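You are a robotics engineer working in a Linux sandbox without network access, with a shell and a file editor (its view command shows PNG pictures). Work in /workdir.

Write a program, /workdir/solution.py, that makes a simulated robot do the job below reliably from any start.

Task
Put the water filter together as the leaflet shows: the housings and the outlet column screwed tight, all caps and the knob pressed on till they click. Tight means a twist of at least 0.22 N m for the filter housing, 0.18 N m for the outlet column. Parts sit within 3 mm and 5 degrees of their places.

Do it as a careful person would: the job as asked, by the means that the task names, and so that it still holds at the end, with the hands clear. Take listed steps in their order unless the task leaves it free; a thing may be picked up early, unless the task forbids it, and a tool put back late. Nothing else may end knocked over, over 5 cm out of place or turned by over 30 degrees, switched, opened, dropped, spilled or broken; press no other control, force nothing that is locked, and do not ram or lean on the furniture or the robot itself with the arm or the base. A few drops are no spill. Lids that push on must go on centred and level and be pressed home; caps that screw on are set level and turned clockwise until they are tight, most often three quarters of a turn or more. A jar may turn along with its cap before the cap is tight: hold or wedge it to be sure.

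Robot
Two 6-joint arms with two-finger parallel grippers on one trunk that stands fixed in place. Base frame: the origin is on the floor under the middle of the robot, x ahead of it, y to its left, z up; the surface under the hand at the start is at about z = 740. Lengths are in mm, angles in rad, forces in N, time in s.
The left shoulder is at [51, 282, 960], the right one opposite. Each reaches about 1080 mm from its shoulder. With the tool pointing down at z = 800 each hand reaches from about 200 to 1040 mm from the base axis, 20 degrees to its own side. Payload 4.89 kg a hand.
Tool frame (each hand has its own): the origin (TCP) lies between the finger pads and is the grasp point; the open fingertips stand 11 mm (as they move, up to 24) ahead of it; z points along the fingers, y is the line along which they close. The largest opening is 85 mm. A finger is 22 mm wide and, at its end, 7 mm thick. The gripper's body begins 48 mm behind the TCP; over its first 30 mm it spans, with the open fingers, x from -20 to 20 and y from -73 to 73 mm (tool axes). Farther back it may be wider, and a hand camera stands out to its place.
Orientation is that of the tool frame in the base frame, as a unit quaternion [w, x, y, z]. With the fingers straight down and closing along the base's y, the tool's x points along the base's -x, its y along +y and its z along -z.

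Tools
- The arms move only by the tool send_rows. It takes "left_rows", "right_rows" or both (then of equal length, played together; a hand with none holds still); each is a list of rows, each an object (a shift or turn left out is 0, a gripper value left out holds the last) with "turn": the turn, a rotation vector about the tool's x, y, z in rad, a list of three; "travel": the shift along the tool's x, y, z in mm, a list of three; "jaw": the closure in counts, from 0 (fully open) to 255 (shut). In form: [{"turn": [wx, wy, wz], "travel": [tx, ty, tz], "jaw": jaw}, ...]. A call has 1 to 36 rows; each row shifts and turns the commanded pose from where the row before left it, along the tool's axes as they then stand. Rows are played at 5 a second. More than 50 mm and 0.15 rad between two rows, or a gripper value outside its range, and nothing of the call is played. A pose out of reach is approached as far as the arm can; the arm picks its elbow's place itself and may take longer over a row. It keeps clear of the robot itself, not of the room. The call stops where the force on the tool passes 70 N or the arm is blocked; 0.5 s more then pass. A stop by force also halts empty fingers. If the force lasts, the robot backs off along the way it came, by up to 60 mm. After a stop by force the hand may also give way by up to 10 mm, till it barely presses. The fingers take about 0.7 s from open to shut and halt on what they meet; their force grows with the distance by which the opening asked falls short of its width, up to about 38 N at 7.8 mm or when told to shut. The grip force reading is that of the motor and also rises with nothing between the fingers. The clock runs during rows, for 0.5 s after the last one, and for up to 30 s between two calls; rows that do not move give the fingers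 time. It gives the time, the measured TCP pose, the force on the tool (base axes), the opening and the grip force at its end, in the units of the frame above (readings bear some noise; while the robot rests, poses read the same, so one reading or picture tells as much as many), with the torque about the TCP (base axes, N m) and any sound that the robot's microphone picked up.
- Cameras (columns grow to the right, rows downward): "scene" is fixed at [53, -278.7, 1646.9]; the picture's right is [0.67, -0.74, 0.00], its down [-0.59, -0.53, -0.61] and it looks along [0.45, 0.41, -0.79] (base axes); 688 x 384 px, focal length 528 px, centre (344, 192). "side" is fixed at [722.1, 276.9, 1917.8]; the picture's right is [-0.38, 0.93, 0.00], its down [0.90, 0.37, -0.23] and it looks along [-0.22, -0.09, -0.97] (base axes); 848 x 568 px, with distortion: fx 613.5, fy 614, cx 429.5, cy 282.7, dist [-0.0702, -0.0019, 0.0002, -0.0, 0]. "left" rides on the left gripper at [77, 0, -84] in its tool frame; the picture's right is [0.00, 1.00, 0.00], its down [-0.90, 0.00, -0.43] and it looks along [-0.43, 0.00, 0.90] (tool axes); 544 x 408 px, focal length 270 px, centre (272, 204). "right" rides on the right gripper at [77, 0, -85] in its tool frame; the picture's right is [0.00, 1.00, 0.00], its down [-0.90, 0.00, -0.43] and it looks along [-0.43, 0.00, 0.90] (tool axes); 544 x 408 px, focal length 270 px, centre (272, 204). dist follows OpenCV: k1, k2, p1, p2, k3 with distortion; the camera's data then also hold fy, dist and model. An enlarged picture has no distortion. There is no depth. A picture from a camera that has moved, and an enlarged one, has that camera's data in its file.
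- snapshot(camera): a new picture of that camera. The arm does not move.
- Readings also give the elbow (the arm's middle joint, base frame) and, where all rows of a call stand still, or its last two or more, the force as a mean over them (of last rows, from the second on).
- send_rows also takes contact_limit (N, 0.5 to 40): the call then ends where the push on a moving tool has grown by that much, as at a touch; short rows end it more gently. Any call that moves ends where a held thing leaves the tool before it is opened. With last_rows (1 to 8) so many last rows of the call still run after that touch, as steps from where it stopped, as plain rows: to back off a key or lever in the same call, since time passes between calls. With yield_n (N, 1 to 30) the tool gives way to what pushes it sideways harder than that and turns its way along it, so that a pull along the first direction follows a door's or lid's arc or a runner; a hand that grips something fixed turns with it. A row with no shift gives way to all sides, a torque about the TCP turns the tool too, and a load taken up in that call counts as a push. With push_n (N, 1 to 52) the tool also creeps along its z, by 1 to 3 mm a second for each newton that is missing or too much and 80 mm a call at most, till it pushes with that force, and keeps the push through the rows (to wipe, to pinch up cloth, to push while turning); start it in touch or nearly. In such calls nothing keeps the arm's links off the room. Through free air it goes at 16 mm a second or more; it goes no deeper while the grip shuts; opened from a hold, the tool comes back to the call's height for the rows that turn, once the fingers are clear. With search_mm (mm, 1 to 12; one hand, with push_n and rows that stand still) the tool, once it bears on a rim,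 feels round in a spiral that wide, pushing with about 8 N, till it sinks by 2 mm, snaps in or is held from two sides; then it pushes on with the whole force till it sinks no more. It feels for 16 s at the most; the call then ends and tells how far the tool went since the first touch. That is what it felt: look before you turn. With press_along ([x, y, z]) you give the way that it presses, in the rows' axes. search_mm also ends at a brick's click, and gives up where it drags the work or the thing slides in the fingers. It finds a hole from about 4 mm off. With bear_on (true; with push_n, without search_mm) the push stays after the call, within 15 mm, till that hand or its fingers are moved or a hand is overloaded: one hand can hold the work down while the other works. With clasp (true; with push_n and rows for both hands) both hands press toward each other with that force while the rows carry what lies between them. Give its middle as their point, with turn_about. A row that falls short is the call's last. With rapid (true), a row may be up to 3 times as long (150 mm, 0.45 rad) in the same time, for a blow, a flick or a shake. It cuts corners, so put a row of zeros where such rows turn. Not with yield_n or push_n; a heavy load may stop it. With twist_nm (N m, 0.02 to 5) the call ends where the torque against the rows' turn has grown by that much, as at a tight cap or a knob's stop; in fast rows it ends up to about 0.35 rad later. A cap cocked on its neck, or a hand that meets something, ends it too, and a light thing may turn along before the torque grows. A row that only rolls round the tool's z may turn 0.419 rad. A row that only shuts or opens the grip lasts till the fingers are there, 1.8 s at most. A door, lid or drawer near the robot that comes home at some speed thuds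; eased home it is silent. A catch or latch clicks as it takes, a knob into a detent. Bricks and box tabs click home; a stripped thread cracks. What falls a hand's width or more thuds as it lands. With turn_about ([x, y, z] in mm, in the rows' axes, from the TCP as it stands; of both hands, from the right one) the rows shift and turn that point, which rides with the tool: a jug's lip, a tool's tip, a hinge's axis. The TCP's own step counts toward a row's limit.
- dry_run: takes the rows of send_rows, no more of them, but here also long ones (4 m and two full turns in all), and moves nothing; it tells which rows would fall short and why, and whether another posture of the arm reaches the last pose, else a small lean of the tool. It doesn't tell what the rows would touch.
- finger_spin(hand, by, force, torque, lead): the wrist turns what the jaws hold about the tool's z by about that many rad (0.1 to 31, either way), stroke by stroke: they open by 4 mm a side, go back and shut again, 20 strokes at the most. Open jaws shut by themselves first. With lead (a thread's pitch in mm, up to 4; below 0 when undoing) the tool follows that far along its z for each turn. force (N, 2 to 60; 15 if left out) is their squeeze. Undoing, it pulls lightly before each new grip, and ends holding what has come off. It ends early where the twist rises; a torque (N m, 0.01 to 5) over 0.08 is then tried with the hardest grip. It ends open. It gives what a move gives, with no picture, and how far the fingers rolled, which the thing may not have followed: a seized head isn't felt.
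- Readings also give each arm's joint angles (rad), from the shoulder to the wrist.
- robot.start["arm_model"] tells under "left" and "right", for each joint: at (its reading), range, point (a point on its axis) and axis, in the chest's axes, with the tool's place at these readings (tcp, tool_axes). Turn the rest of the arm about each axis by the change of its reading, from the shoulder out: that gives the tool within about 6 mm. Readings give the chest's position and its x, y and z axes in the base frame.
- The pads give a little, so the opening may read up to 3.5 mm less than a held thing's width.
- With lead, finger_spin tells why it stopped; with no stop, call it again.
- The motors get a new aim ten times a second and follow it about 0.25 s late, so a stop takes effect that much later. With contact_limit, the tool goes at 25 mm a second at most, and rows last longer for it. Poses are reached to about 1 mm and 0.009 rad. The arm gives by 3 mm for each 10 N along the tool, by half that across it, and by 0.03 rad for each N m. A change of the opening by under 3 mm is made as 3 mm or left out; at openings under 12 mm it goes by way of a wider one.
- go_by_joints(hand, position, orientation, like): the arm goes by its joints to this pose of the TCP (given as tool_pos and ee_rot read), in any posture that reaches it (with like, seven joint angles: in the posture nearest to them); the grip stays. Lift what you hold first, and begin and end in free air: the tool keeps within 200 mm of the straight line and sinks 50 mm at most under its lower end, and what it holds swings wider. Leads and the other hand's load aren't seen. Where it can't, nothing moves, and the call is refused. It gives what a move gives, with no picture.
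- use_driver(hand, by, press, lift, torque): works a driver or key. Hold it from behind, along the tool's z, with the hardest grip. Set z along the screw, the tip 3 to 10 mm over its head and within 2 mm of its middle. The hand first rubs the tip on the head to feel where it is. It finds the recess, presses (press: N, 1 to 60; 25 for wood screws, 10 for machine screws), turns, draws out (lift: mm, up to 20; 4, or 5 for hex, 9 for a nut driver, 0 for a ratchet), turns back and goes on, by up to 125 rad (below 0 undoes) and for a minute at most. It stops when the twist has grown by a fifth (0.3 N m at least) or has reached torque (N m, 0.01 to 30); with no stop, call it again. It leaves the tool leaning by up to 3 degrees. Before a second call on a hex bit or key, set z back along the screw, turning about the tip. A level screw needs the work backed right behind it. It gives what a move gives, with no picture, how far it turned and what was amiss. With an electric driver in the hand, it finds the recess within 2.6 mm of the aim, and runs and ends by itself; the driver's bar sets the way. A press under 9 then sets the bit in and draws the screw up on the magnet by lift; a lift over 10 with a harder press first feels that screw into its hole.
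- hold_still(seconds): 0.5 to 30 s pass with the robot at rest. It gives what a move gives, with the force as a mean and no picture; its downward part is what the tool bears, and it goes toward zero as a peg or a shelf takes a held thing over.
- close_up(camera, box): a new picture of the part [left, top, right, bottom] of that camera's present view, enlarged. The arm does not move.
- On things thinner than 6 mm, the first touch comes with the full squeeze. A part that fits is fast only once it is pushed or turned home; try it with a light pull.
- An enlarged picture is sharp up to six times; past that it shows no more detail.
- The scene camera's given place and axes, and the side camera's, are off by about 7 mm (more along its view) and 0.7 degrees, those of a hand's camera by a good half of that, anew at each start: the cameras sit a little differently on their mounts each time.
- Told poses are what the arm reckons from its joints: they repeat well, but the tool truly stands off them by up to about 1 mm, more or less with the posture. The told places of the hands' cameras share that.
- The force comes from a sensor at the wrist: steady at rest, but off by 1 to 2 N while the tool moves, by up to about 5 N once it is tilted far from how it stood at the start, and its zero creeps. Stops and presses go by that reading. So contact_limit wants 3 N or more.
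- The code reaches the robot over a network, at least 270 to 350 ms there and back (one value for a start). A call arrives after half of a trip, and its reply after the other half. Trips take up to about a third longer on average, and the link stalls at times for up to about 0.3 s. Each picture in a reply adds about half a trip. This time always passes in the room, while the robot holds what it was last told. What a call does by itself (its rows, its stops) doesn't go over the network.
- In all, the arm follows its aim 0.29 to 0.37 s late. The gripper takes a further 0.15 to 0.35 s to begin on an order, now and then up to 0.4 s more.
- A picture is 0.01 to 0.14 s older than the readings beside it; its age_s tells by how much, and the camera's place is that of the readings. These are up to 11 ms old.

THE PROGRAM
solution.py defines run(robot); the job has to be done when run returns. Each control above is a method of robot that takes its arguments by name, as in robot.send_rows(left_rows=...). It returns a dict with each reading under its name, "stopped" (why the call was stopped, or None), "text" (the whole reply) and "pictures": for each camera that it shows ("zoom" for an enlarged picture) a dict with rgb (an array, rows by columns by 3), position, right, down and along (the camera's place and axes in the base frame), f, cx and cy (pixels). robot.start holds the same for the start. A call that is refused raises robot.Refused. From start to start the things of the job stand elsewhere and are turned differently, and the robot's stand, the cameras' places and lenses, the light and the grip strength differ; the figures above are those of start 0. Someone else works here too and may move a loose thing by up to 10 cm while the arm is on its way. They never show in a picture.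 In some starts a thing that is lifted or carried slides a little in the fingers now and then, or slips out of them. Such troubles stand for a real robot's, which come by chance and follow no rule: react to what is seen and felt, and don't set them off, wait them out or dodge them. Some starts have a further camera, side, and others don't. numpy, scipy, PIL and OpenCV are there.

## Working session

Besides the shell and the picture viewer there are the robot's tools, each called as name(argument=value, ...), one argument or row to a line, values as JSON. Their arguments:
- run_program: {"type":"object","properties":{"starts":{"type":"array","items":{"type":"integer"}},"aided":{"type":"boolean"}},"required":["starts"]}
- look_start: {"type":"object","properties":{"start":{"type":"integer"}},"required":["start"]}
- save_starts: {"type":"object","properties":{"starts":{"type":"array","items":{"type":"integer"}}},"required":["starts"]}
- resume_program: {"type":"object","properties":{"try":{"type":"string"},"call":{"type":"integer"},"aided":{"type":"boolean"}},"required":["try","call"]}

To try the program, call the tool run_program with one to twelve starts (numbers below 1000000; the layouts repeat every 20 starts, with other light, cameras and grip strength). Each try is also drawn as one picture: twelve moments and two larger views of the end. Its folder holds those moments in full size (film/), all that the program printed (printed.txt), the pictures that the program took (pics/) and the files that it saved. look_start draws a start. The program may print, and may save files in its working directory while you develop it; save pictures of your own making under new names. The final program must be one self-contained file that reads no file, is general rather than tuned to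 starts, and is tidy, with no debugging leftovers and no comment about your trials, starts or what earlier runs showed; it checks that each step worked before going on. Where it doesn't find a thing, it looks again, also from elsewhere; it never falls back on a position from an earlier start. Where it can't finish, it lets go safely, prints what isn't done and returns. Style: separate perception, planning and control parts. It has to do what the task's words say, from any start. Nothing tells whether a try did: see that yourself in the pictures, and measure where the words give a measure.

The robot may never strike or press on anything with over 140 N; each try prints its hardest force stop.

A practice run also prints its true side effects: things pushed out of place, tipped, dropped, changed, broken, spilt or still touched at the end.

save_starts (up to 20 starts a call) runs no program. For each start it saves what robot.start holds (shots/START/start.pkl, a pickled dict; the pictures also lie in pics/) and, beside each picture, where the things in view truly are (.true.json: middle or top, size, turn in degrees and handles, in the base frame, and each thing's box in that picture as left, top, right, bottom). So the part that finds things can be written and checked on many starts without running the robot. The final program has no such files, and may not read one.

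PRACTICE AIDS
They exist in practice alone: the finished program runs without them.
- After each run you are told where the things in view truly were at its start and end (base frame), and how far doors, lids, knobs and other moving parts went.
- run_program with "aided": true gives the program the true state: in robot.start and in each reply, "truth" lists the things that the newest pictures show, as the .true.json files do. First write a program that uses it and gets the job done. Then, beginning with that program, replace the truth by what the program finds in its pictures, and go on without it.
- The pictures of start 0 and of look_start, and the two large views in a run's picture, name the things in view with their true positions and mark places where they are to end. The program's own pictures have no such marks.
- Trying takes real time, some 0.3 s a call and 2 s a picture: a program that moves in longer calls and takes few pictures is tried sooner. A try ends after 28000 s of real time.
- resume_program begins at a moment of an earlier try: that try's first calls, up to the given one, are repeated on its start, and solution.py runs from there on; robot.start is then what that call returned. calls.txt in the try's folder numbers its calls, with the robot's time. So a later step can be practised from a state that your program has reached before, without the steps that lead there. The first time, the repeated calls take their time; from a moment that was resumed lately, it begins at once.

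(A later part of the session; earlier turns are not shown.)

```bash
cd /workdir && cat src/50_job.py
```

```text
# ======================================================================================
# Control: the job
# ======================================================================================

NEAR_ROW, FAR_ROW = (380.0, 0.26), (600.0, 0.12)
MOST_ATTEMPTS = 12
SNAP_FORCE = 36.0


class Job:
    def __init__(self, robot):
        self.arms = {hand: Arm(robot, hand) for hand in HANDS}
        chest = Pose(np.array(robot.start["chest position"], float), np.array(robot.start["chest axes"], float).T)
        self.kinematics = {hand: Kinematics(robot.start["arm_model"][hand], chest) for hand in HANDS}
        self.scene = self.planner = self.tone = self.busy = None
        self.last_seen, self.mistaken = {}, []

    # ---- getting about ----

    def travel(self, arm, goal, opening=None, without=None):
        body = loaded_skin(*arm.load) if arm.load else hand_skin(round(max(arm.opening, opening or 0.0)))
        try:
            legs = self.planner.route(arm.hand, arm.aim, goal, body, without)
        except NoWay:
            legs = None
        if legs is None or not arm.follow(legs, opening):
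            self.planner.shunned.append((arm.hand, goal))
            raise Setback(f"the {arm.hand} arm did not get there: {arm.stopped or 'the way is barred'}")

    def park(self, arm):
        self.travel(arm, self.planner.rest[arm.hand])

    def use(self, hand):
        """The arm of that hand, once the other is out of its way."""
        if self.busy not in (None, hand):
            self.park(self.arms[self.busy])
        self.busy = hand
        return self.arms[hand]

    # ---- finding things ----

    def overview(self):
        """Wide views of the whole table, from high over it."""
        def view_from(arm, row, y, roll=0.0):
            x, pitch = row
            arm.move(Pose(np.array([x, y, SURVEY_Z]), turn((roll, 0, 0)) @ tool_rotation(0, pitch)), 45.0)
            return arm.look()

        left, right = self.arms.values()
        views = [view_from(right, row, y) for row, y in ((NEAR_ROW, -80), (FAR_ROW, -80), (FAR_ROW, -330), (NEAR_ROW, -330))]
        inner = [view_from(left, row, 200) for row in (FAR_ROW, NEAR_ROW)]
        table = Survey(inner, {"left": table_tone(inner)}).table_top()
        y = min(480.0, table.at.p[1] + table.half[1] - 200)
        return views + inner + [view_from(left, row, y, 0.2) for row in (NEAR_ROW, FAR_ROW)]

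    def calibration_views(self, arm):
        """Close views of the boss nearest to the arm, with the wrist turned, from two heights."""
        shoulder = self.kinematics[arm.hand].points[0]
        bosses = [self.scene.base.to_world((x, 0, BOSS_TOP)) for x in BOSS_X]
        boss = bosses[1] if arm.hand == "left" else min(bosses, key=lambda p: flat_distance(p, shoulder))
        stations = []
        for heights, yaws in (((960, 930), (-1.5, 0, 1.5)), ((860, 885, 905), (1.5, 0, -1.5))):
            options = [[Pose(at_height(boss, z), tool_rotation(yaw)) for yaw in yaws] for z in heights]
            options = [[pose for pose, room in zip(poses, self.planner.clearance(arm.hand, poses, hand_skin(85))[0])
                        if room > 12] for poses in options]
            views = []
            for pose in max(options, key=len):
                self.travel(arm, pose)
                views += [arm.look(boss, size) for size in ((72, 200) if pose.p[2] > 920 else (72,))]
            stations.append(views)
        return stations

    def survey(self):
        """Finds the table and the base, calibrates the cameras on the base, then finds the parts."""
        views = self.overview()
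        self.tone = {hand: table_tone([view for view in views if view.hand == hand]) for hand in HANDS}
        survey = Survey(views, self.tone)
        table = survey.table_top()
        fit = survey.base(within(table, 0), BASE_MODEL)
        if fit is None or fit.support < LEAST_SUPPORT:
            raise NoWay("the filter's base is not to be seen")
        base = fit.pose
        survey.ignore(placed([SLAB], base))
        leaflets = survey.leaflets(table)
        self.scene = Scene(table, leaflets, base, survey.heights(table, leaflets + placed([SLAB], base)))
        self.planner, self.busy = Planner(self.scene, self.kinematics), "left"
        for hand in ("right", "left"):
            arm = self.use(hand)
            own = [view for view in views if view.hand == hand]
            arm.correction, base = calibrate(self.calibration_views(arm) + [[view] for view in own], base)
            for view in own:
                view.pose = view.told @ arm.correction
        survey = Survey(views, self.tone)
        table = survey.table_top()
        survey.ignore(placed([SLAB], base))
        leaflets = survey.leaflets(table)
        parts, heights = survey.kit(table, base, leaflets)
        self.scene = self.planner.scene = Scene(table, leaflets, base, heights)
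        self.scene.add_kit(parts, heights)

    def look_round(self, points):
        """Wide views of the table round the points, each by a hand that gets there."""
        views = []
        for point in points:
            for hand in sorted(HANDS, key=lambda h: (h == "left") == (point[1] < -120)):
                pose = self.planner.viewpoint(hand, point)
                if pose is not None:
                    with contextlib.suppress(Setback):
                        arm = self.use(hand)
                        self.travel(arm, pose, None if arm.load else FULL_OPENING)
                        views.append(arm.look())
                    break
        return views

    def search(self, kind):
        """Looks for a part that is not where it was: first round that place, then all over the table."""
        near, table = self.last_seen.get(kind, self.scene.base.p), self.scene.table
        across = np.arange(self.scene.left_wall - 200, -450, -260)
        rounds = ([near + (dx, dy, 0) for dx, dy in ((70, 90), (-90, 0), (70, -90))],
                  [np.array([table.at.p[0] + dx, y, TABLE_Z]) for y in across for dx in (-170, 110)])
        views = []
        for points, reach in zip(rounds, (260.0, 2000.0)):
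            views += self.look_round(points)
            if not views:
                continue
            survey, known = Survey(views, self.tone), self.scene.things()
            survey.ignore(self.scene.on_table())
            expected = within(table, -10) * ramp(np.linalg.norm(GRID - at_height(near, TABLE_Z), axis=2), reach + 60, reach)
            expected *= np.where(self.scene.relief.heights > 45, 0.5, 1.0)
            found = [part for part in survey.find(kind, expected, known, fallen=True) if part.score > 0.12
                     and all(other.kind is not kind or flat_distance(other.middle, part.middle) > 12 for other in self.mistaken)]
            if found:
                self.scene.loose.append(found[0])
                return

    def sight(self, arm, part):
        """Measures a loose part from over it; one that is not there is struck off."""
        kind = part.kind
        view = arm.look(*close_view(part))
        fit = fit_part(part, [view], 10.0, self.scene.things(part))
        if fit.support < LEAST_SUPPORT:
            self.scene.loose.remove(part)
            self.mistaken.append(part)
            self.last_seen[kind] = part.middle
            raise Setback(f"the {kind.name} is not where it was")
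        part.pose = fit.pose
        if kind.socket and abs(part.pose.axis[2]) > 0.9:
            standing = Part(kind, resting(kind, part.middle, 0.0, level=part.level))
            part.pose = resting(kind, part.middle, math.pi * shows_socket(view, standing), level=part.level)

    def sight_load(self, arm):
        """Measures how the part lies in the fingers; tells whether it was made out."""
        kind = arm.load[0]
        if not self.grips(arm):
            raise Slip(f"the {kind.name} has slipped out")
        size = 150 if kind is SPOUT else math.hypot(2 * kind.radius, 0.7 * kind.height) + 22
        fit = fit_held(arm.look(arm.carried.middle, size), arm.pose, kind, arm.grasp)
        if fit.support >= LEAST_SUPPORT:
            arm.load = kind, fit.pose
        return fit.support >= LEAST_SUPPORT

    def sight_seated(self, arm, step):
        """The pose of the step's part on its guide, or None if it is not there."""
        seat = seat_pose(self.scene.base, step, step.seat)
        self.hover_over(arm, Part(step.kind, seat.shifted(UP * (step.rest - step.seat))))
        fit = fit_seated(arm.look(*close_view(Part(step.kind, seat))), step.kind, seat, self.scene.things())
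        return fit.pose if fit.support >= LEAST_SUPPORT else None

    def sight_guide(self, arm, step):
        """The base's pose as the guide of this step shows it; None if the guide is not where it was."""
        base, stack = self.scene.base, self.scene.assembly(step.x)
        view = arm.look(seat_pose(base, step, step.entry).p, 2 * step.guide.radius + 50)
        others = placed([piece for piece in self.scene.assembly() if all(piece is not own for own in stack)], base)
        whole, guide = fit_guide(view, base, stack, step.guide, others + arm.carried.pieces)
        if whole.support < LEAST_SUPPORT or flat_distance(whole.pose.p, base.p) > 5:
            return None
        self.scene.base = Pose(at_height(whole.pose.p, TABLE_Z), base.R)
        return Pose(at_height(guide.p, TABLE_Z), base.R)

    def find_base(self):
        """Looks for the base round where it was."""
        near, views = self.scene.base.p, []
        allowed = np.linalg.norm(GRID - at_height(near, TABLE_Z), axis=2) < 220
        for offsets in (((40, 90), (40, -90)), ((-90, 0), (140, 0))):
            views += self.look_round([near + (dx, dy, 0) for dx, dy in offsets])
            fit = Survey(views, self.tone).base(allowed, self.scene.assembly()) if views else None
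            if fit is not None and fit.support >= LEAST_SUPPORT:
                self.scene.base = Pose(at_height(fit.pose.p, TABLE_Z), fit.pose.R)
                return
        raise Setback("the filter's base is not to be seen")

    # ---- handling ----

    @staticmethod
    def grips(arm):
        kind = arm.load[0]
        return kind.width - 4.5 < arm.opening < kind.width + 3

    def draw_out(self, arm, nudge):
        """Rolls or slides a part out of a tight place; it has to be looked for afterwards."""
        part, thought = nudge.part, nudge.part.middle
        self.travel(arm, nudge.start.shifted(UP * RAISE), 50.0)
        self.sight(arm, part)
        arm.set_opening(0.0)
        arm.move(arm.aim.shifted(part.middle - thought))
        if arm.lower(RAISE + 4, 4.0):
            arm.move(arm.pose.shifted(-UP * 2.0))
            arm.move(arm.aim.shifted(nudge.shift), 4.0)
        arm.rise(RAISE)
        self.scene.loose.remove(part)
        self.last_seen[part.kind] = part.middle + nudge.shift

    def take(self, arm, transfer):
        """Picks the part up; tells False if it stands so far from where it was thought that a new plan is needed."""
        part, kind, rise = transfer.part, transfer.part.kind, approach_rise(transfer.part)
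        self.travel(arm, transfer.pick.shifted(UP * rise), transfer.opening)
        self.sight(arm, part)
        pick = min(tools_for(kind, part.pose, transfer.hold), key=lambda tool: angle_between(tool, transfer.pick), default=None)
        if pick is None or flat_distance(pick.p, transfer.pick.p) > 6 or angle_between(pick, transfer.pick) > 0.3:
            return False
        arm.move(pick.shifted(UP * rise))
        if arm.lower(rise, 10.0, 5.0) and arm.pose.p[2] > pick.p[2] + 2.5:
            arm.rise(rise)
            self.planner.shunned.append((arm.hand, pick))
            raise Setback(f"the fingers met something on the way to the {kind.name}")
        arm.settle(pick, 0.7 if kind.holder else 1.3)
        off = arm.pose.inverse() @ pick
        arm.grasp = Pose(off.p * (1, 0, 1), turn(turn_of(off.R) * (0, 1, 0))) @ transfer.hold
        arm.set_opening(kind.width - kind.squash if kind.squash else 0.0)
        arm.load, arm.heard = (kind, arm.grasp), ""
        if not self.grips(arm):
            arm.load = None
            arm.set_opening(transfer.opening)
            arm.rise(rise)
            raise Setback(f"the fingers missed the {kind.name}")
        self.scene.loose.remove(part)
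        self.mistaken = [other for other in self.mistaken if other.kind is not kind]
        self.last_seen[kind] = part.middle
        arm.rise(RAISE)
        return True

    def carry(self, arm, goal):
        """Takes the held part there, and keeps in mind where it would have fallen."""
        kind, hold = arm.load
        start = arm.carried.middle
        try:
            self.travel(arm, goal)
        finally:
            end = Part(kind, arm.pose @ hold).middle
            self.last_seen[kind] = end if arm.stopped else (start + end) / 2

    def release(self, arm, spare=11.0):
        kind, arm.load = arm.load[0], None
        arm.set_opening(kind.width + spare)

    def hover_over(self, arm, part):
        """Brings the open hand over a part that it has let go of; tells how far over its grasp it then is."""
        tool = min(tools_for(part.kind, part.pose, arm.grasp), key=lambda option: angle_between(option, arm.aim))
        self.travel(arm, tool.shifted(UP * approach_rise(part)), max(part.kind.width + 14, 36.0))
        return approach_rise(part)

    def put_down(self, arm, place, anyhow=False):
        """Stands or lays the held part on the table at a planned tool pose; anyhow, on whatever is there."""
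        kind, planned = arm.load
        goal = place @ planned
        self.carry(arm, place.shifted(UP * RAISE))
        self.sight_load(arm)
        hold = arm.load[1]
        rotation = turn_onto(place.R @ hold.axis, goal.axis) @ place.R
        place = Pose(goal.p - rotation @ hold.p, rotation)
        self.last_seen[kind] = goal.p
        arm.move(place.shifted(UP * RAISE))
        arm.lower(RAISE - 10, 8.0, 5.0) or arm.lower(15.0, 5.0, 2.5)
        part = arm.carried
        if part.level > 8 and not anyhow:
            self.planner.shunned_spots.append(part.middle)
            arm.rise(RAISE)
            raise Setback(f"something is in the way of the {kind.name}")
        self.release(arm, 16.0)
        self.scene.loose.append(Part(kind, Pose(at_height(part.pose.p, goal.p[2]), goal.R)))
        arm.rise(RAISE + 20)

    def insert(self, arm, step, base):
        """Brings the held part onto its guide and down as far as it goes lightly; tells whether it went on.

        A seal is held by its wall, so it goes no farther than to where the inner finger is just over the boss.
        """
        kind, hold = arm.load
        seat = seat_pose(base, step, step.entry + 4)
        rotation = seat.R @ hold.R.T if kind is SPOUT else turn_onto(arm.aim.R @ hold.axis, UP) @ arm.aim.R
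        start, way = Pose(seat.p - rotation @ hold.p, rotation), step.entry + 4 - step.rest + 3
        if kind is SEAL:
            start, way = start.shifted(UP * (step.entry + 6 - fingertip_height(start, kind))), 5.2
        arm.move(Pose(at_height(start.p, arm.aim.p[2]), rotation))
        if not arm.lower(arm.aim.p[2] - start.p[2], 8.0, 5.0):
            arm.settle(start, 0.35, hold.p)
            arm.lower(way + arm.pose.p[2] - start.p[2], pace=2.0 if kind is SEAL else 3.0)
        if kind is SEAL:
            return fingertip_height(arm.pose, kind) < step.entry + 3.5
        depth = min((step.entry - step.rest) / 2, 6.0)
        if step.entry - depth < self.foot(arm) < step.entry + 2.5 and not kind.is_ring:
            arm.push(10.0, 1.0, search_mm=3)
        elif step.fixing == "slide" and self.foot(arm) > step.seat + 2:
            arm.push(14.0, 1.0 + (self.foot(arm) - step.seat) / 14)
        return self.foot(arm) < (step.seat + 8 if step.fixing == "slide" else step.entry - depth)

    @staticmethod
    def foot(arm):
        return arm.carried.pose.p[2] - TABLE_Z

    def press(self, arm, step, force, side=0.0):
        """Presses on the part's top with the shut fingertips; tells how far over its seat it then stands."""
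        touch = self.planner.touch(arm.hand, step, arm.aim, side)
        self.travel(arm, touch.shifted(UP * 30), 0.0)
        arm.settle(touch.shifted(UP * 30), 0.6 if step.is_pierced else 2.0)
        if arm.lower(36.0, 5.0) and force:
            arm.push(force, 2.0)
            arm.rise(6.0)
            arm.lower(16.0, 5.0, 2.0)
        height = arm.pose.p[2] - touch.p[2]
        arm.rise(30.0)
        return height

    def mount(self, arm, step):
        """Brings the held part onto its guide."""
        for _ in range(4):
            cost, place = self.planner.best_mount(arm.hand, step, arm.load[1], None)
            if not np.isfinite(cost):
                break
            hover = place.shifted(UP * hover_rise(step, arm.load[1], self.planner.stack_top(step)))
            self.carry(arm, hover)
            if not self.sight_load(arm) or step.fixing == "screw" and not along_tool(arm.load[1]):
                raise Setback(f"the {step.kind.name} has slid in the fingers")
            base = self.sight_guide(arm, step)
            self.last_seen[step.kind] = arm.carried.middle
            if base is None:
                self.find_base()
                self.use(arm.hand)
                continue
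            try:
                if self.insert(arm, step, base):
                    return
            except Slip:
                arm.move(Pose(at_height(arm.aim.p, hover.p[2]), arm.aim.R))
                return
            arm.move(Pose(at_height(arm.aim.p, hover.p[2]), arm.aim.R), 15.0)
        raise Setback(f"the {step.kind.name} does not go on")

    # ---- fixing a part that is on its guide; each tells False if the part is not there after all ----

    def snap(self, arm, step):
        """Presses a cap on till it clicks."""
        if arm.load:
            arm.push(SNAP_FORCE, 2.4)
            self.release(arm)
            arm.rise(RAISE)
        height = self.press(arm, step, 0.0 if "snap" in arm.heard else 45.0)
        if height > 2.0:
            arm.heard = ""
            raise Setback(f"the {step.kind.name} is not home")
        return height > -2.5

    def screw(self, arm, step):
        """Turns the part on its thread until it is tight; one that binds early is undone and taken off."""
        kind, turns = step.kind, (step.rest - step.seat + 1) / step.lead * 2 * math.pi
        if not arm.load:
            pose = self.sight_seated(arm, step)
            if pose is None:
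                return False
            arm.lower(self.hover_over(arm, Part(kind, pose)), 10.0, 5.0)
        arm.load = None
        tight = any(arm.spin(by, step.lead, step.torque) for by in (min(turns, 30.0), 5.0, 5.0, 5.0))
        arm.rise(RAISE)
        height = self.press(arm, step, 0.0)
        if tight and height > 2.5:
            stuck = Part(kind, seat_pose(self.scene.base, step, step.seat + height))
            arm.lower(self.hover_over(arm, stuck), 10.0, 5.0)
            arm.spin(-min(turns, 30.0), -step.lead, 1.5 * step.torque)
            arm.set_opening(0.0)
            arm.load = kind, arm.grasp
            arm.rise(self.planner.stack_top(step) + 22 - self.foot(arm), 10.0)
            self.recover()
            return False
        if not tight and height > -2.5:
            raise Setback(f"the {kind.name} is not tight")
        return tight

    def let_go(self, arm, step):
        """Lets a part slide or drop to its seat, and presses it down where it stays high."""
        kind, seat = step.kind, seat_pose(self.scene.base, step, step.seat)
        if arm.load:
            self.release(arm, 8.0 if kind.aside else 11.0)
            arm.rise(RAISE)
        pose = self.sight_seated(arm, step)
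        if pose is None:
            return False
        if pose.p[2] > seat.p[2] + 2.4 or pose.lean > 0.065:
            height = self.press(arm, step, 14.0, yaw_of(-pose.R[:, 0] if kind is SPOUT else -pose.axis))
            if height > 2.0:
                raise Setback(f"the {kind.name} is not home")
            if height < -2.5:
                return False
        askew = wrap(yaw_of(seat.R[:, 0]) - yaw_of(pose.R[:, 0]))
        if kind is SPOUT and abs(askew) > 0.04:
            arm.lower(self.hover_over(arm, Part(kind, Pose(seat.p, turn(-UP * askew) @ seat.R))), 10.0, 5.0)
            arm.set_opening(0.0)
            arm.move(seat @ arm.grasp.inverse())
            arm.set_opening(kind.width + 11)
            arm.rise(RAISE)
            raise Setback("the spout stood askew")
        return True

    # ---- the steps ----

    def recover(self):
        """Leaves the hand empty: a part that is still held is stood on a free spot."""
        arm = self.arms[self.busy]
        for anyhow in (False, False, True):
            if arm.load and self.grips(arm):
                with contextlib.suppress(Setback):
                    self.sight_load(arm)
                    self.put_down(arm, self.planner.setting_down(arm.hand, *arm.load, arm.pose.p), anyhow)
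        if arm.load:
            self.release(arm)

    def fetch(self, step):
        """Takes a part one transfer on; tells whether it is then on its guide."""
        if self.scene.lacks(step.kind):
            self.search(step.kind)
        if not self.scene.loose_of(step.kind):
            raise NoWay(f"the {step.kind.name} is not to be seen")
        move = self.planner.next_move(step, self.busy)
        arm = self.use(move.hand)
        if isinstance(move, Nudge):
            self.draw_out(arm, move)
        elif self.take(arm, move):
            if not move.staged:
                self.mount(arm, step)
                return True
            self.put_down(arm, move.place)
        return False

    def do(self, step):
        fix = {"snap": self.snap, "screw": self.screw}.get(step.fixing, self.let_go)
        on_guide, self.planner.shunned = False, []
        for _ in range(MOST_ATTEMPTS):
            try:
                on_guide = on_guide or self.fetch(step)
                on_guide = on_guide and fix(self.arms[self.busy], step)
                if on_guide:
                    self.scene.fitted.append(Part(step.kind, seat_pose(Pose(np.zeros(3)), step, step.seat)))
                    return
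            except Setback as setback:
                print(f"Trying again: {setback}.")
                if not on_guide:
                    self.recover()
        raise NoWay(f"the {step.kind.name} could not be fitted")

    def withdraw(self):
        """Lets go of what is held and takes the hand clear of the work."""
        if self.planner is not None:
            with contextlib.suppress(Setback, NoWay):
                self.recover()
            with contextlib.suppress(Setback, NoWay):
                self.park(self.arms[self.busy])
```

```bash
cd /workdir && cat dev/log.py dev/drop.py dev/d1.py dev/d2.py dev/load.py build.sh dev/ed.py
```

```text
# ---------------- development logging (not part of the final program) ----------------
import pickle, time, traceback
np.set_printoptions(precision=2, suppress=True, linewidth=200)
_LOG = open("log.txt", "w"); _N = [0]; _JOB = [None]; _CLOCK = [0.0]; _CALLS = [0]; _T0 = time.time()
def _log(*a):
    print("c%d t%.0f" % (_CALLS[0], _CLOCK[0]), *a, file=_LOG); _LOG.flush()
def _shot(name, view, pieces, others=()):
    im = view.rgb.copy()
    for u in view.project(view.outline(pieces, others, 8)[0]):
        cv2.circle(im, tuple(np.round(u * 16).astype(int).tolist()), 14, (255, 0, 255), -1, cv2.LINE_AA, 4)
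    _N[0] += 1; cv2.imwrite("v%03d_%s.jpg" % (_N[0], name.replace(" ", "_")), im[..., ::-1]); return "v%03d" % _N[0]
def plain(x):
        if isinstance(x, View): return ("View", dict(rgb=x.rgb, position=x.told.p, right=x.told.R[:, 0], down=x.told.R[:, 1], along=x.told.R[:, 2], f=x.f, cx=x.centre[0] + .5, cy=x.centre[1] + .5), x.hand, plain(x.told.inverse() @ x.pose), plain(x.hand_pieces))
        if isinstance(x, Kind): return ("Kind", x.name)
        if isinstance(x, (Pose, Round, Block, Part)): return (type(x).__name__, {k: plain(v) for k, v in x.__dict__.items()})
        if isinstance(x, list): return [plain(y) for y in x]
        if isinstance(x, dict): return ("dict", [(plain(k), plain(v)) for k, v in x.items()])
        return x
def unplain(x):
    if isinstance(x, list): return [unplain(y) for y in x]
    if isinstance(x, tuple) and x and isinstance(x[0], str):
        if x[0] == "Kind": return next(k for k in KINDS if k.name == x[1])
        if x[0] == "dict": return {unplain(k): unplain(v) for k, v in x[1]}
        if x[0] in ("Pose", "Round", "Block", "Part"): return globals()[x[0]](**{k: unplain(v) for k, v in x[1].items()})
    return x
def _keep(name, *data):
    pickle.dump([plain(d) for d in data], open(name + ".pkl", "wb"))
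_ALL = open("all.txt", "w"); _STATE = None
class _Robot:
    def __init__(s, r): s.r = r; s.start = r.start; s.Refused = r.Refused
    def __getattr__(s, name):
        def call(**kw):
            _CALLS[0] += 1; rep = getattr(s.r, name)(**kw); _CLOCK[0] = rep.get("clock", _CLOCK[0])
            ex = {k: str(v)[:160] for k, v in rep.items() if not k.startswith(("left_", "right_", "chest", "stopped in")) and "joints allow" not in k and k not in ("text", "pictures", "clock", "truth", "arm_model", "stops so far") and v is not None}
            if "changed by as much" in ex.get("stopped", ""): ex["stopped"] = "touch"
            h = kw.get("hand") or kw.get("camera") or ("left" if "left_rows" in kw else "right")
            if name not in ("snapshot", "close_up"):
                print("c%d t%.1f real %.0f" % (_CALLS[0], _CLOCK[0], time.time() - _T0), name, h, len(kw.get(h + "_rows", [])), {k: v for k, v in kw.items() if "rows" not in k and k != "press_along"}, "aim", _JOB[0].arms[h].aim.p, "at", rep.get(h + "_tool_pos"), "F", rep.get(h + "_ft_force"), "T", rep.get(h + "_wrist_torque"), "open", rep.get(h + "_opening"), rep.get(h + "_grasp_force"), ex, file=_ALL); _ALL.flush()
            if name not in ("snapshot", "close_up") and (ex or "push_n" in kw):
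                _log("     ", name, {k: v for k, v in kw.items() if "rows" not in k and k != "press_along"}, ex, rep.get(h + "_tool_pos"), "F", rep.get(h + "_ft_force"), "open", rep.get(h + "_opening"))
            return rep
        return call
def _wrap(owner, name, after):
    get = (lambda: owner[name]) if isinstance(owner, dict) else (lambda: getattr(owner, name))
    f = get()
    def g(*a, **k):
        r = f(*a, **k); after(r, *a, **k); return r
    owner.__setitem__(name, g) if isinstance(owner, dict) else setattr(owner, name, g)
_ang = lambda T: "%.0f/%.0f" % (math.degrees(wrap(yaw_of(T.R[:, 1]) - math.pi / 2)), math.degrees(math.asin(T.R[2, 0])))
def _a_part(r, part, views, reach, others):
    if views[0].f > 280 or len(views) == 1 and reach != 6.0:
        n = _shot("part_" + part.kind.name, views[0], placed(part.kind.model, r.pose), others); _keep(n, part, views, reach, list(others))
        _log("   sight", n, r.pose.p, "d", r.pose.p - part.pose.p, "dyaw %.1f" % math.degrees(turn_of(r.pose.R @ part.pose.R.T)[2]), "sup %.2f scale %.3f" % (r.support, r.scale))
def _a_held(r, view, tool, kind, hold):
    n = _shot("held_" + kind.name, view, placed(kind.model, tool @ r.pose)); _keep(n, view, tool, kind, hold)
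    _log("   held ", n, "d", r.pose.p - hold.p, "turn", np.degrees(turn_of(r.pose.R @ hold.R.T)), "sup %.2f scale %.3f" % (r.support, r.scale))
def _a_guide(r, view, base, stack, guide, others):
    n = _shot("guide", view, placed(stack, r[0].pose), others); _keep(n, view, base, stack, guide, others)
    _log("   guide", n, "d", r[0].pose.p - base.p, "alone", r[1].p - r[0].pose.p, "sup %.2f scale %.3f" % (r[0].support, r[0].scale))
def _a_seated(r, view, kind, seat, others):
    n = _shot("seated_" + kind.name, view, placed(kind.model, r.pose), others); _keep(n, view, kind, seat, list(others))
    _log("   seated", n, "d", r.pose.p - seat.p, "turn", np.degrees(turn_of(r.pose.R @ seat.R.T)), "sup %.2f scale %.3f" % (r.support, r.scale))
_wrap(globals(), "fit_seated", _a_seated); _wrap(globals(), "shows_socket", lambda r, view, part: r and _log("   SOCKET"))
_wrap(globals(), "fit_part", _a_part); _wrap(globals(), "fit_held", _a_held); _wrap(globals(), "fit_guide", _a_guide)
_wrap(globals(), "calibrate", lambda r, st, b: _log("calibrated", [len(v) for v in st], r[0].p, np.degrees(turn_of(r[0].R)), r[1].p, "%.2f" % math.degrees(yaw_of(r[1].R[:, 0]))))
_wrap(Planner, "next_move", lambda T, s, step, *a: _log("NUDGE", T.part.kind.name, T.hand, T.start.p.round(), _ang(T.start), T.shift) if isinstance(T, Nudge) else _log(T.part.kind.name, step.x, T.hand, "STAGE" if T.staged else "", T.pick.p.round(), _ang(T.pick), T.opening, "->", T.place.p.round(), _ang(T.place), "cost %.1f" % T.cost, "real %.0f" % (time.time() - _T0)))
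_wrap(Job, "insert", lambda r, s, arm, step, place: _log("   insert", r, "foot %.1f" % s.foot(arm), "rest", step.rest))
_wrap(Job, "press", lambda r, s, arm, step, force, side=0: _log("   press %.1f" % r, force, arm.heard))
_wrap(Job, "take", lambda r, s, arm, T: _log("   take", r, s.arms[T.hand].opening, s.arms[T.hand].grip))
_wrap(Job, "find_base", lambda r, s: _log("   find_base", s.scene.base.p, "%.2f" % math.degrees(yaw_of(s.scene.base.R[:, 0]))))
_wrap(Job, "overview", lambda r, s: _keep("overview", r))
_wrap(Survey, "find", lambda r, s, kind, expected, known, fallen=False: (_log("   find", kind.name, [(p.middle.round().tolist(), round(p.pose.lean, 1), round(float(p.score), 2)) for p in r[:kind.count + 1 + 2 * fallen]]), fallen and _keep("search%d" % _CALLS[0], s.views, kind, known)))
def _a_survey(r, s):
    sc = s.scene; _keep("scene", sc.table, sc.leaflets, sc.base, sc.relief.heights, sc.loose, {h: (a.correction.p, a.correction.R) for h, a in s.arms.items()}, s.tone)
_wrap(Job, "survey", _a_survey)
_wrap(Job, "__init__", lambda r, s, robot: _JOB.__setitem__(0, s))
_do, _survey = Job.do, Job.survey
def _do_logged(s, step):
    sc, index = s.scene, len(s.scene.fitted)
    if _STATE and [(q.kind, q.x) for q in leaflet_steps()].index((step.kind, step.x)) < index: return
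    _keep("state%02d" % index, dict(call=_CALLS[0], table=sc.table, leaflets=sc.leaflets, base=sc.base, heights=sc.relief.heights.astype(np.uint8), rail=sc.rail, loose=sc.loose, fitted=sc.fitted,
        corr={h: a.correction for h, a in s.arms.items()}, tone=s.tone, busy=s.busy, last=s.last_seen))
    _log("==== STEP", index, step.kind.name, "real %.0f" % (time.time() - _T0), "cpu %.0f" % time.process_time(), "rss %d" % (__import__("resource").getrusage(0).ru_maxrss // 1024))
    _do(s, step)
def _survey_or_state(s):
    if not _STATE: return _survey(s)
    import base64, zlib
    d = unplain(pickle.loads(zlib.decompress(base64.b64decode(_STATE)))[0]); _CALLS[0] = d["call"]
    s.scene = Scene(d["table"], d["leaflets"], d["base"], d["heights"].astype(np.float32)); s.scene.rail, s.scene.loose, s.scene.fitted = d["rail"], d["loose"], d["fitted"]
    s.planner, s.tone, s.busy, s.last_seen = Planner(s.scene, s.kinematics), d["tone"], d["busy"], d["last"]
    for h, a in s.arms.items(): a.correction = d["corr"][h]
Job.do, Job.survey = _do_logged, _survey_or_state
_print = print; _SETBACKS = [10]
def print(*a, **k):
    if "file" not in k:
        _log("PRINT", *a); _SETBACKS[0] -= 1
        if _SETBACKS[0] == -1 and "Trying" in a[0]: raise NoWay("DEV: too many setbacks")
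    _print(*a, **k)
_run = run
def run(robot):
    try: _run(_Robot(robot))
    except Exception: _log(traceback.format_exc()); raise
    _print("calls", _CALLS[0], "clock", _CLOCK[0], "real %.0f" % (time.time() - _T0))


# ---------------- drop test (development only; run aided) ----------------
_SETBACKS[0] = 10 ** 6
_SEEN, _TRUTH, _HIDDEN, _RNG, _DROP = set(), [[]], [], [None], [False]
_getattr = _Robot.__getattr__
def _getattr2(s, name):
    f = _getattr(s, name)
    def call(**kw):
        rep = f(**kw)
        if name in ("snapshot", "close_up") and rep.get("truth"):
            T = rep["truth"]; T = T["things"] if isinstance(T, dict) else T; _TRUTH[0] = T
            held = any(a.load for a in _JOB[0].arms.values())
            for t in T:
                key = (t["name"], tuple(t.get("centre") or ()), t.get("tilt"))
                if key not in _SEEN and not held:
                    _SEEN.add(key)
                    if _JOB[0].scene is not None and _JOB[0].scene.loose: _log("   TRUE", *key, "yaw", t.get("yaw"), t.get("foot_top_z"))
        return rep
    return call
_Robot.__getattr__ = _getattr2
_socket = shows_socket
def shows_socket(view, part):
    near = min(_TRUTH[0], key=lambda t: flat_distance(t.get("centre") or (0, 0), part.middle), default=None)
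    true = bool(near and near.get("tilt", 0) > 135); said = _socket(view, part)
    _keep("socket%d_%d" % (_CALLS[0], true), view, part); _log("   socket said", said, "true", true)
    return true
_loose_of = Scene.loose_of
Scene.loose_of = lambda s, kind: [p for p in _loose_of(s, kind) if p not in _HIDDEN]
_follow = Arm.follow
def _follow2(s, legs, opening=None, **o):
    if _DROP[0] and s.load and sum(map(len, legs)) > 4 and not o:
        _DROP[0] = False; poses = [p for leg in legs for p in leg]; n = int(_RNG[0].integers(1, min(len(poses), 12) + 1))
        rows = []
        for pose in poses[:n + 4]:
            change, s.aim = s.aim.inverse() @ pose, pose
            rows.append({"travel": change.p.tolist(), "turn": turn_of(change.R).tolist()})
        kind, s.load = s.load[0], None
        rows[max(min(n, len(rows)) - 2, 0)]["jaw"] = s.jaw(kind.width + 8); s.play(rows); s.aim = s.pose; s.stopped = "left the tool"
        _log("   DROPPED", kind.name, "at", s.pose.p)
        raise Slip("the %s was dropped on purpose" % kind.name)
    return _follow(s, legs, opening, **o)
Arm.follow = _follow2
_mount = Job.mount
def _mount2(s, arm, step):
    if _DROP[0]:
        _, place = s.planner.best_mount(arm.hand, step, arm.load[1], None)
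        s.carry(arm, place.shifted(UP * hover_rise(step, arm.load[1], s.planner.stack_top(step))))
    s.sight_load(arm); s.recover()
Job.mount = _mount2
def _run(robot):
    job, steps = Job(robot), leaflet_steps()
    _RNG[0] = rng = np.random.default_rng(int(abs(sum(robot.start["left_tool_pos"]) * 1000)))
    job.survey(); lost = set(); result = []
    for i in rng.permutation([0, 0, 1, 4, 5, 8, 10, 11, 13, 16, 17, 17, 18, 18, 19]):
        step = steps[i]; kind = step.kind
        if kind in lost or time.time() - _T0 > 3900: continue
        _HIDDEN[:] = []; _HIDDEN[:] = job.scene.loose_of(kind)[:-1] if kind.count == 1 else list(rng.permutation(job.scene.loose_of(kind)))[1:]
        _log("==== TEST", kind.name, "real %.0f" % (time.time() - _T0)); _DROP[0] = True; job.planner.shunned = []; outcome = "TOO MANY"
        for k in range(10):
            try:
                if job.fetch(step): outcome = "ok%d" % k; break
            except Setback as e:
                _log("SETBACK", e)
                try: job.recover()
                except NoWay as e: outcome = str(e); break
            except NoWay as e: outcome = str(e); break
        _DROP[0] = False; _log("==== RESULT", kind.name, outcome); result.append(kind.name[:6] + ":" + outcome[:3])
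        if not outcome.startswith("ok"): lost.add(kind)
    _print(" ".join(result)); job.withdraw()
import glob,re,sys,collections
NAMES={'inlet cap':'inlet','seal':'seal','riser pipe':'riser','carbon cartridge':'carbon','retainer cap':'retainer','housing':'filter housing','outlet washer':'washer','outlet column':'column','spout':'spout','knob':'knob'}
rows=[]
for f in sorted(glob.glob('/workdir/runs/%s_*/log.txt'%sys.argv[1])):
    for blk in open(f).read().split('==== TEST ')[1:]:
        kind=blk.split(' real')[0]; res=re.search(r'==== RESULT '+kind+' (.*)',blk).group(1)
        d=re.search(r'c(\d+) t\d+ +DROPPED (.*?) at \[(.*?)\]',blk)
        after=blk[d.end():] if d else ''
        t=[m for m in re.findall(r'TRUE (.*?) \((.*?)\) (\d+) yaw',after) if NAMES.get(d.group(2),d.group(2)) in m[0]] if d else []
        rows.append((kind,f.split('/')[3][9:],d and d.group(1),d and int(float(d.group(3).split()[2])),res[:28],t[0][1:] if t else None))
for r in sorted(rows,key=lambda r:r[0]):
    if len(sys.argv)>2 or not r[4].startswith('ok'): print(*r)
c=collections.Counter((r[0],r[4].startswith('ok')) for r in rows); print({k:(c[k,True],c[k,False]) for k in NAMES})
import re,sys
def block(run,c):
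    for blk in open('/workdir/runs/%s/log.txt'%run).read().split('==== TEST ')[1:]:
        if re.search(r'c%s t\d+ +DROPPED'%c,blk): return blk
for a in sys.argv[2:]:
    st,c=a.split(':'); blk=block('%s_start%s'%(sys.argv[1],st),c); kind=blk.split(' real')[0]; print('#####',a,kind)
    key=kind.split()[0] if kind.split()[0]!='outlet' else kind.split()[1]
    n=0
    for l in blk[blk.index('DROPPED'):].split('\n'):
        if 'TRUE' in l and key not in l or 'touch' in l or 'on purpose' in l or 'take True' in l or 'SOCKET' in l: continue
        n+=1
        if n<=8 or 'RESULT' in l: print(re.sub(r'\s+',' ',re.sub(r' t\d+ ',' ',re.sub(r'real \d+|scale \S+','',l))).replace('.0,',',').replace('.0]',']')[:170])
exec(open('/workdir/dev/lib.py').read())
def unplain(x):
    if isinstance(x, list): return [unplain(y) for y in x]
    if isinstance(x, tuple) and x and isinstance(x[0], str):
        if x[0] == "Kind": return next(k for k in KINDS if k.name == x[1])
        if x[0] == "dict": return {unplain(k): unplain(v) for k, v in x[1]}
        if x[0] == "View": return View(x[1], x[2], unplain(x[3]), unplain(x[4]))
        if x[0] in ("Pose", "Round", "Block", "Part"): return globals()[x[0]](**{k: unplain(v) for k, v in x[1].items()})
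    return x
def load(run, name): return unplain(pickle.load(open(f"/workdir/runs/{run}/{name}.pkl", "rb")))
def kinematics_of(st):
    s=pickle.load(open(f'/workdir/shots/{st%20}/start.pkl','rb')); chest=Pose(np.array(s['chest position'],float),np.array(s['chest axes'],float).T)
    return {h:Kinematics(s['arm_model'][h],chest) for h in HANDS}
def state_of(run,i):
    d=load(run,'state%02d'%i)[0]; sc=Scene(d["table"], d["leaflets"], d["base"], d["heights"].astype(np.float32)); sc.rail,sc.loose,sc.fitted=d["rail"],d["loose"],d["fitted"]
    return sc,Planner(sc,kinematics_of(int(run.split('start')[1]))),d
#!/bin/bash
# build.sh [dev files...] -> solution.py
cd /workdir; cat src/*.py "$@" > solution.py; python3 -m py_compile solution.py && wc -l solution.py
def sub(f,a,b):
    f='/workdir/src/'+f if '/' not in f else f
    s=open(f).read(); assert s.count(a)==1,(f,s.count(a),a); open(f,'w').write(s.replace(a,b))
def between(f,start,end,new):
    """replaces from start (inclusive) up to end (exclusive; None = end of file)"""
    f='/workdir/src/'+f if '/' not in f else f
    s=open(f).read(); assert s.count(start)==1,(f,s.count(start),start); i=s.index(start); j=len(s) if end is None else s.index(end,i+1)
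    open(f,'w').write(s[:i]+new+s[j:])
```

```bash
cd /workdir && grep -c "slipped out\|has slid" runs/02[3-5]_*/log.txt; grep -h "Trying again" runs/02[4-5]_*/printed.txt | sed 's/^ *[0-9.]* *//' | sort | uniq -c | sort -rn | head -30
```

```text
runs/023_start0/log.txt:0
runs/023_start2/log.txt:0
runs/023_start3/log.txt:0
runs/023_start4/log.txt:0
runs/024_start1/log.txt:0
runs/024_start10/log.txt:0
runs/024_start3/log.txt:0
runs/024_start4/log.txt:0
runs/024_start5/log.txt:0
runs/024_start6/log.txt:0
runs/024_start7/log.txt:0
runs/024_start8/log.txt:0
runs/024_start9/log.txt:0
runs/025_start11/log.txt:0
runs/025_start12/log.txt:0
runs/025_start13/log.txt:4
runs/025_start14/log.txt:0
runs/025_start15/log.txt:0
runs/025_start16/log.txt:0
runs/025_start17/log.txt:1
runs/025_start18/log.txt:0
runs/025_start19/log.txt:1
runs/025_start7/log.txt:0
     22 Trying again: the left arm was held up: stopped in row 1 (left hand): the held thing left the tool; the commanded pose is now the measured one.
      8 Trying again: the seal does not go on.
      6 Trying again: the right arm was held up: it fell short.
      4 Trying again: the housing is not where it was.
      3 Trying again: the left arm was held up: stopped in row 2 (left hand): the held thing left the tool; the commanded pose is now the measured one.
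      3 Trying again: the left arm did not get there: the way is barred.
      3 Trying again: the housing has slipped out.
      2 Trying again: the resin cartridge has slipped out.
      2 Trying again: the fingers missed the seal.
      1 Trying again: the spout does not go on.
      1 Trying again: the sediment cartridge is not where it was.
      1 Trying again: the resin cartridge is not where it was.
      1 Trying again: the outlet washer does not go on.
      1 Trying again: the left arm was held up: stopped in row 5 (left hand): the held thing left the tool; the commanded pose is now the measured one.
      1 Trying again: the left arm was held up: stopped in row 3 (left hand): the held thing left the tool; the commanded pose is now the measured one.
      1 Trying again: the inlet cap is not where it was.
      1 Trying again: the inlet cap has slipped out.
      1 Trying again: something is in the way of the housing.
```

```bash
cd /workdir && for f in runs/02[2-5]_*/log.txt; do grep -n "left the tool" $f | grep send_rows | awk -v f=$f '{print f, $0}' | sed 's/runs\///; s/\/log.txt//; s/the commanded pose is now the measured one//; s/{.stopped.: .stopped in//' | cut -c1-200; done | head -60
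```

```text
023_start0 123:c304 t570       send_rows {}  row 8 (left hand): the held thing left the tool; '} [429.2, 52.4, 880.9] F [0.2, -0.3, -0.7] open 0.0
023_start2 46:c128 t238       send_rows {}  row 1 (right hand): the held thing left the tool; '} [610.7, 140.8, 802.7] F [0.1, 0.3, -0.1] open 51.7
024_start1 35:c93 t177       send_rows {}  row 1 (left hand): the held thing left the tool; '} [574.2, 299.6, 798.0] F [-0.7, -0.6, -0.7] open 51.1
024_start1 51:c119 t226       send_rows {}  row 1 (left hand): the held thing left the tool; '} [580.6, 213.7, 798.2] F [-0.4, -0.2, -0.8] open 49.3
024_start1 67:c148 t274       send_rows {'contact_limit': 5.0}  row 1 (left hand): the held thing left the tool; '} [585.6, 127.9, 797.3] F [-1.0, 0.5, 1.6] open 51.5
024_start1 151:c322 t642       send_rows {}  row 5 (left hand): the held thing left the tool; ', 'heard': 'thud'} [526.4, 514.4, 921.4] F [0.9, -1.4, -1.5] open 33.5
024_start10 37:c96 t176       send_rows {}  row 2 (left hand): the held thing left the tool; '} [541.1, 348.2, 822.1] F [-0.2, -0.1, -0.4] open 50.0
024_start10 53:c123 t223       send_rows {}  row 1 (left hand): the held thing left the tool; '} [528.6, 262.4, 798.5] F [0.0, 0.5, -0.5] open 50.7
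024_start10 69:c152 t271       send_rows {}  row 1 (left hand): the held thing left the tool; '} [515.8, 177.7, 799.3] F [0.1, 0.0, -0.3] open 48.1
024_start3 35:c90 t174       send_rows {}  row 1 (left hand): the held thing left the tool; '} [587.8, 256.8, 799.0] F [0.5, 0.1, -0.1] open 51.1
024_start3 51:c120 t225       send_rows {}  row 1 (left hand): the held thing left the tool; '} [599.5, 172.5, 798.7] F [1.4, 1.4, 0.6] open 47.5
024_start3 55:c124 t234       send_rows {}  row 1 (left hand): the held thing left the tool; '} [598.3, 172.2, 798.1] F [0.6, 0.4, 0.4] open 51.6
024_start3 59:c128 t243       send_rows {}  row 1 (left hand): the held thing left the tool; '} [598.4, 172.3, 798.3] F [1.2, 0.4, 0.4] open 51.6
024_start3 63:c133 t254       send_rows {}  row 1 (left hand): the held thing left the tool; '} [599.2, 171.8, 798.4] F [1.5, 0.4, -0.1] open 51.6
024_start5 36:c90 t166       send_rows {}  row 2 (left hand): the held thing left the tool; '} [525.2, 156.7, 822.2] F [0.8, 0.1, -0.5] open 50.8
024_start5 52:c119 t215       send_rows {}  row 1 (left hand): the held thing left the tool; '} [518.9, 70.0, 797.7] F [1.2, -0.2, 0.4] open 51.6
024_start5 56:c124 t226       send_rows {}  row 1 (left hand): the held thing left the tool; '} [519.0, 70.6, 797.7] F [1.3, -0.2, 0.3] open 51.6
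024_start5 60:c128 t235       send_rows {}  row 1 (left hand): the held thing left the tool; '} [518.9, 70.6, 797.7] F [0.8, -0.6, 0.3] open 51.6
024_start5 76:c161 t290       send_rows {}  row 1 (left hand): the held thing left the tool; '} [511.6, -14.5, 797.7] F [1.0, -0.4, 0.2] open 51.6
024_start6 47:c107 t204       send_rows {}  row 1 (left hand): the held thing left the tool; '} [515.2, 258.3, 798.1] F [0.0, -0.1, -0.1] open 51.6
024_start6 51:c111 t213       send_rows {}  row 1 (left hand): the held thing left the tool; '} [515.4, 258.5, 798.0] F [-0.2, -0.4, 0.3] open 51.6
024_start6 55:c115 t223       send_rows {}  row 1 (left hand): the held thing left the tool; '} [515.3, 258.7, 797.8] F [-0.1, -0.3, 0.2] open 51.6
024_start6 59:c119 t232       send_rows {}  row 1 (left hand): the held thing left the tool; '} [515.0, 258.8, 798.3] F [0.3, -0.1, 0.5] open 51.6
024_start7 36:c94 t176       send_rows {}  row 1 (left hand): the held thing left the tool; '} [436.3, 336.1, 799.2] F [-0.4, 0.0, -0.6] open 51.1
024_start7 45:c106 t200       send_rows {}  row 3 (left hand): the held thing left the tool; '} [308.9, 310.6, 818.9] F [-0.6, -0.2, -0.6] open 0.0
024_start8 35:c98 t178       send_rows {}  row 1 (left hand): the held thing left the tool; '} [555.3, 239.8, 797.5] F [-1.3, 0.7, 0.2] open 51.5
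024_start8 39:c102 t187       send_rows {}  row 1 (left hand): the held thing left the tool; '} [555.2, 239.3, 798.1] F [-0.2, 0.4, -0.5] open 51.2
024_start8 43:c106 t196       send_rows {}  row 1 (left hand): the held thing left the tool; '} [555.2, 239.6, 798.1] F [0.0, 0.2, -0.3] open 51.2
024_start8 47:c110 t206       send_rows {}  row 1 (left hand): the held thing left the tool; '} [555.3, 239.4, 798.1] F [-0.4, 0.5, -0.2] open 51.2
024_start8 51:c114 t215       send_rows {}  row 1 (left hand): the held thing left the tool; '} [555.5, 239.2, 798.3] F [-0.1, 0.7, -0.4] open 51.2
024_start9 39:c98 t185       send_rows {}  row 1 (left hand): the held thing left the tool; '} [595.1, 365.0, 798.2] F [-0.3, -0.5, -0.3] open 51.3
024_start9 55:c131 t242       send_rows {}  row 1 (left hand): the held thing left the tool; '} [598.0, 279.0, 798.3] F [-0.1, 0.2, -0.1] open 50.3
024_start9 72:c158 t296       send_rows {}  row 2 (left hand): the held thing left the tool; '} [599.8, 193.1, 822.4] F [-0.1, -0.3, -0.1] open 48.3
024_start9 77:c164 t308       send_rows {}  row 2 (left hand): the held thing left the tool; '} [600.3, 193.5, 822.5] F [-0.2, 0.2, -0.4] open 48.3
025_start13 18:c54 t100       send_rows {}  row 3 (left hand): the held thing left the tool; '} [275.9, 6.9, 816.3] F [0.6, 0.2, -0.1] open 0.0
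025_start13 118:c283 t500       send_rows {}  row 3 (left hand): the held thing left the tool; '} [264.4, 465.6, 856.5] F [1.6, 0.6, -0.8] open 0.0
025_start13 134:c323 t580       send_rows {}  row 7 (left hand): the held thing left the tool; '} [510.9, 434.0, 910.4] F [0.4, 0.0, -0.3] open 0.0
025_start13 225:c517 t1174       send_rows {}  row 3 (left hand): the held thing left the tool; '} [509.3, 530.9, 819.8] F [1.8, 1.3, -0.7] open 42.0
025_start16 203:c454 t1098       send_rows {}  row 1 (left hand): the held thing left the tool; '} [463.6, 66.8, 780.0] F [-1.0, 0.6, 1.7] open 26.0
025_start17 206:c453 t933       send_rows {}  row 3 (left hand): the held thing left the tool; '} [569.9, 508.0, 821.9] F [0.7, 1.2, -0.9] open 39.1
025_start17 265:c576 t1362       send_rows {}  row 1 (left hand): the held thing left the tool; '} [434.6, -164.6, 764.5] F [0.4, 1.4, 0.3] open 26.4
025_start19 140:c315 t615       send_rows {}  row 3 (left hand): the held thing left the tool; ', 'left hand out of reach, approached as far as the arm can': "row 3 (row 3: the arm would meet the robo
```

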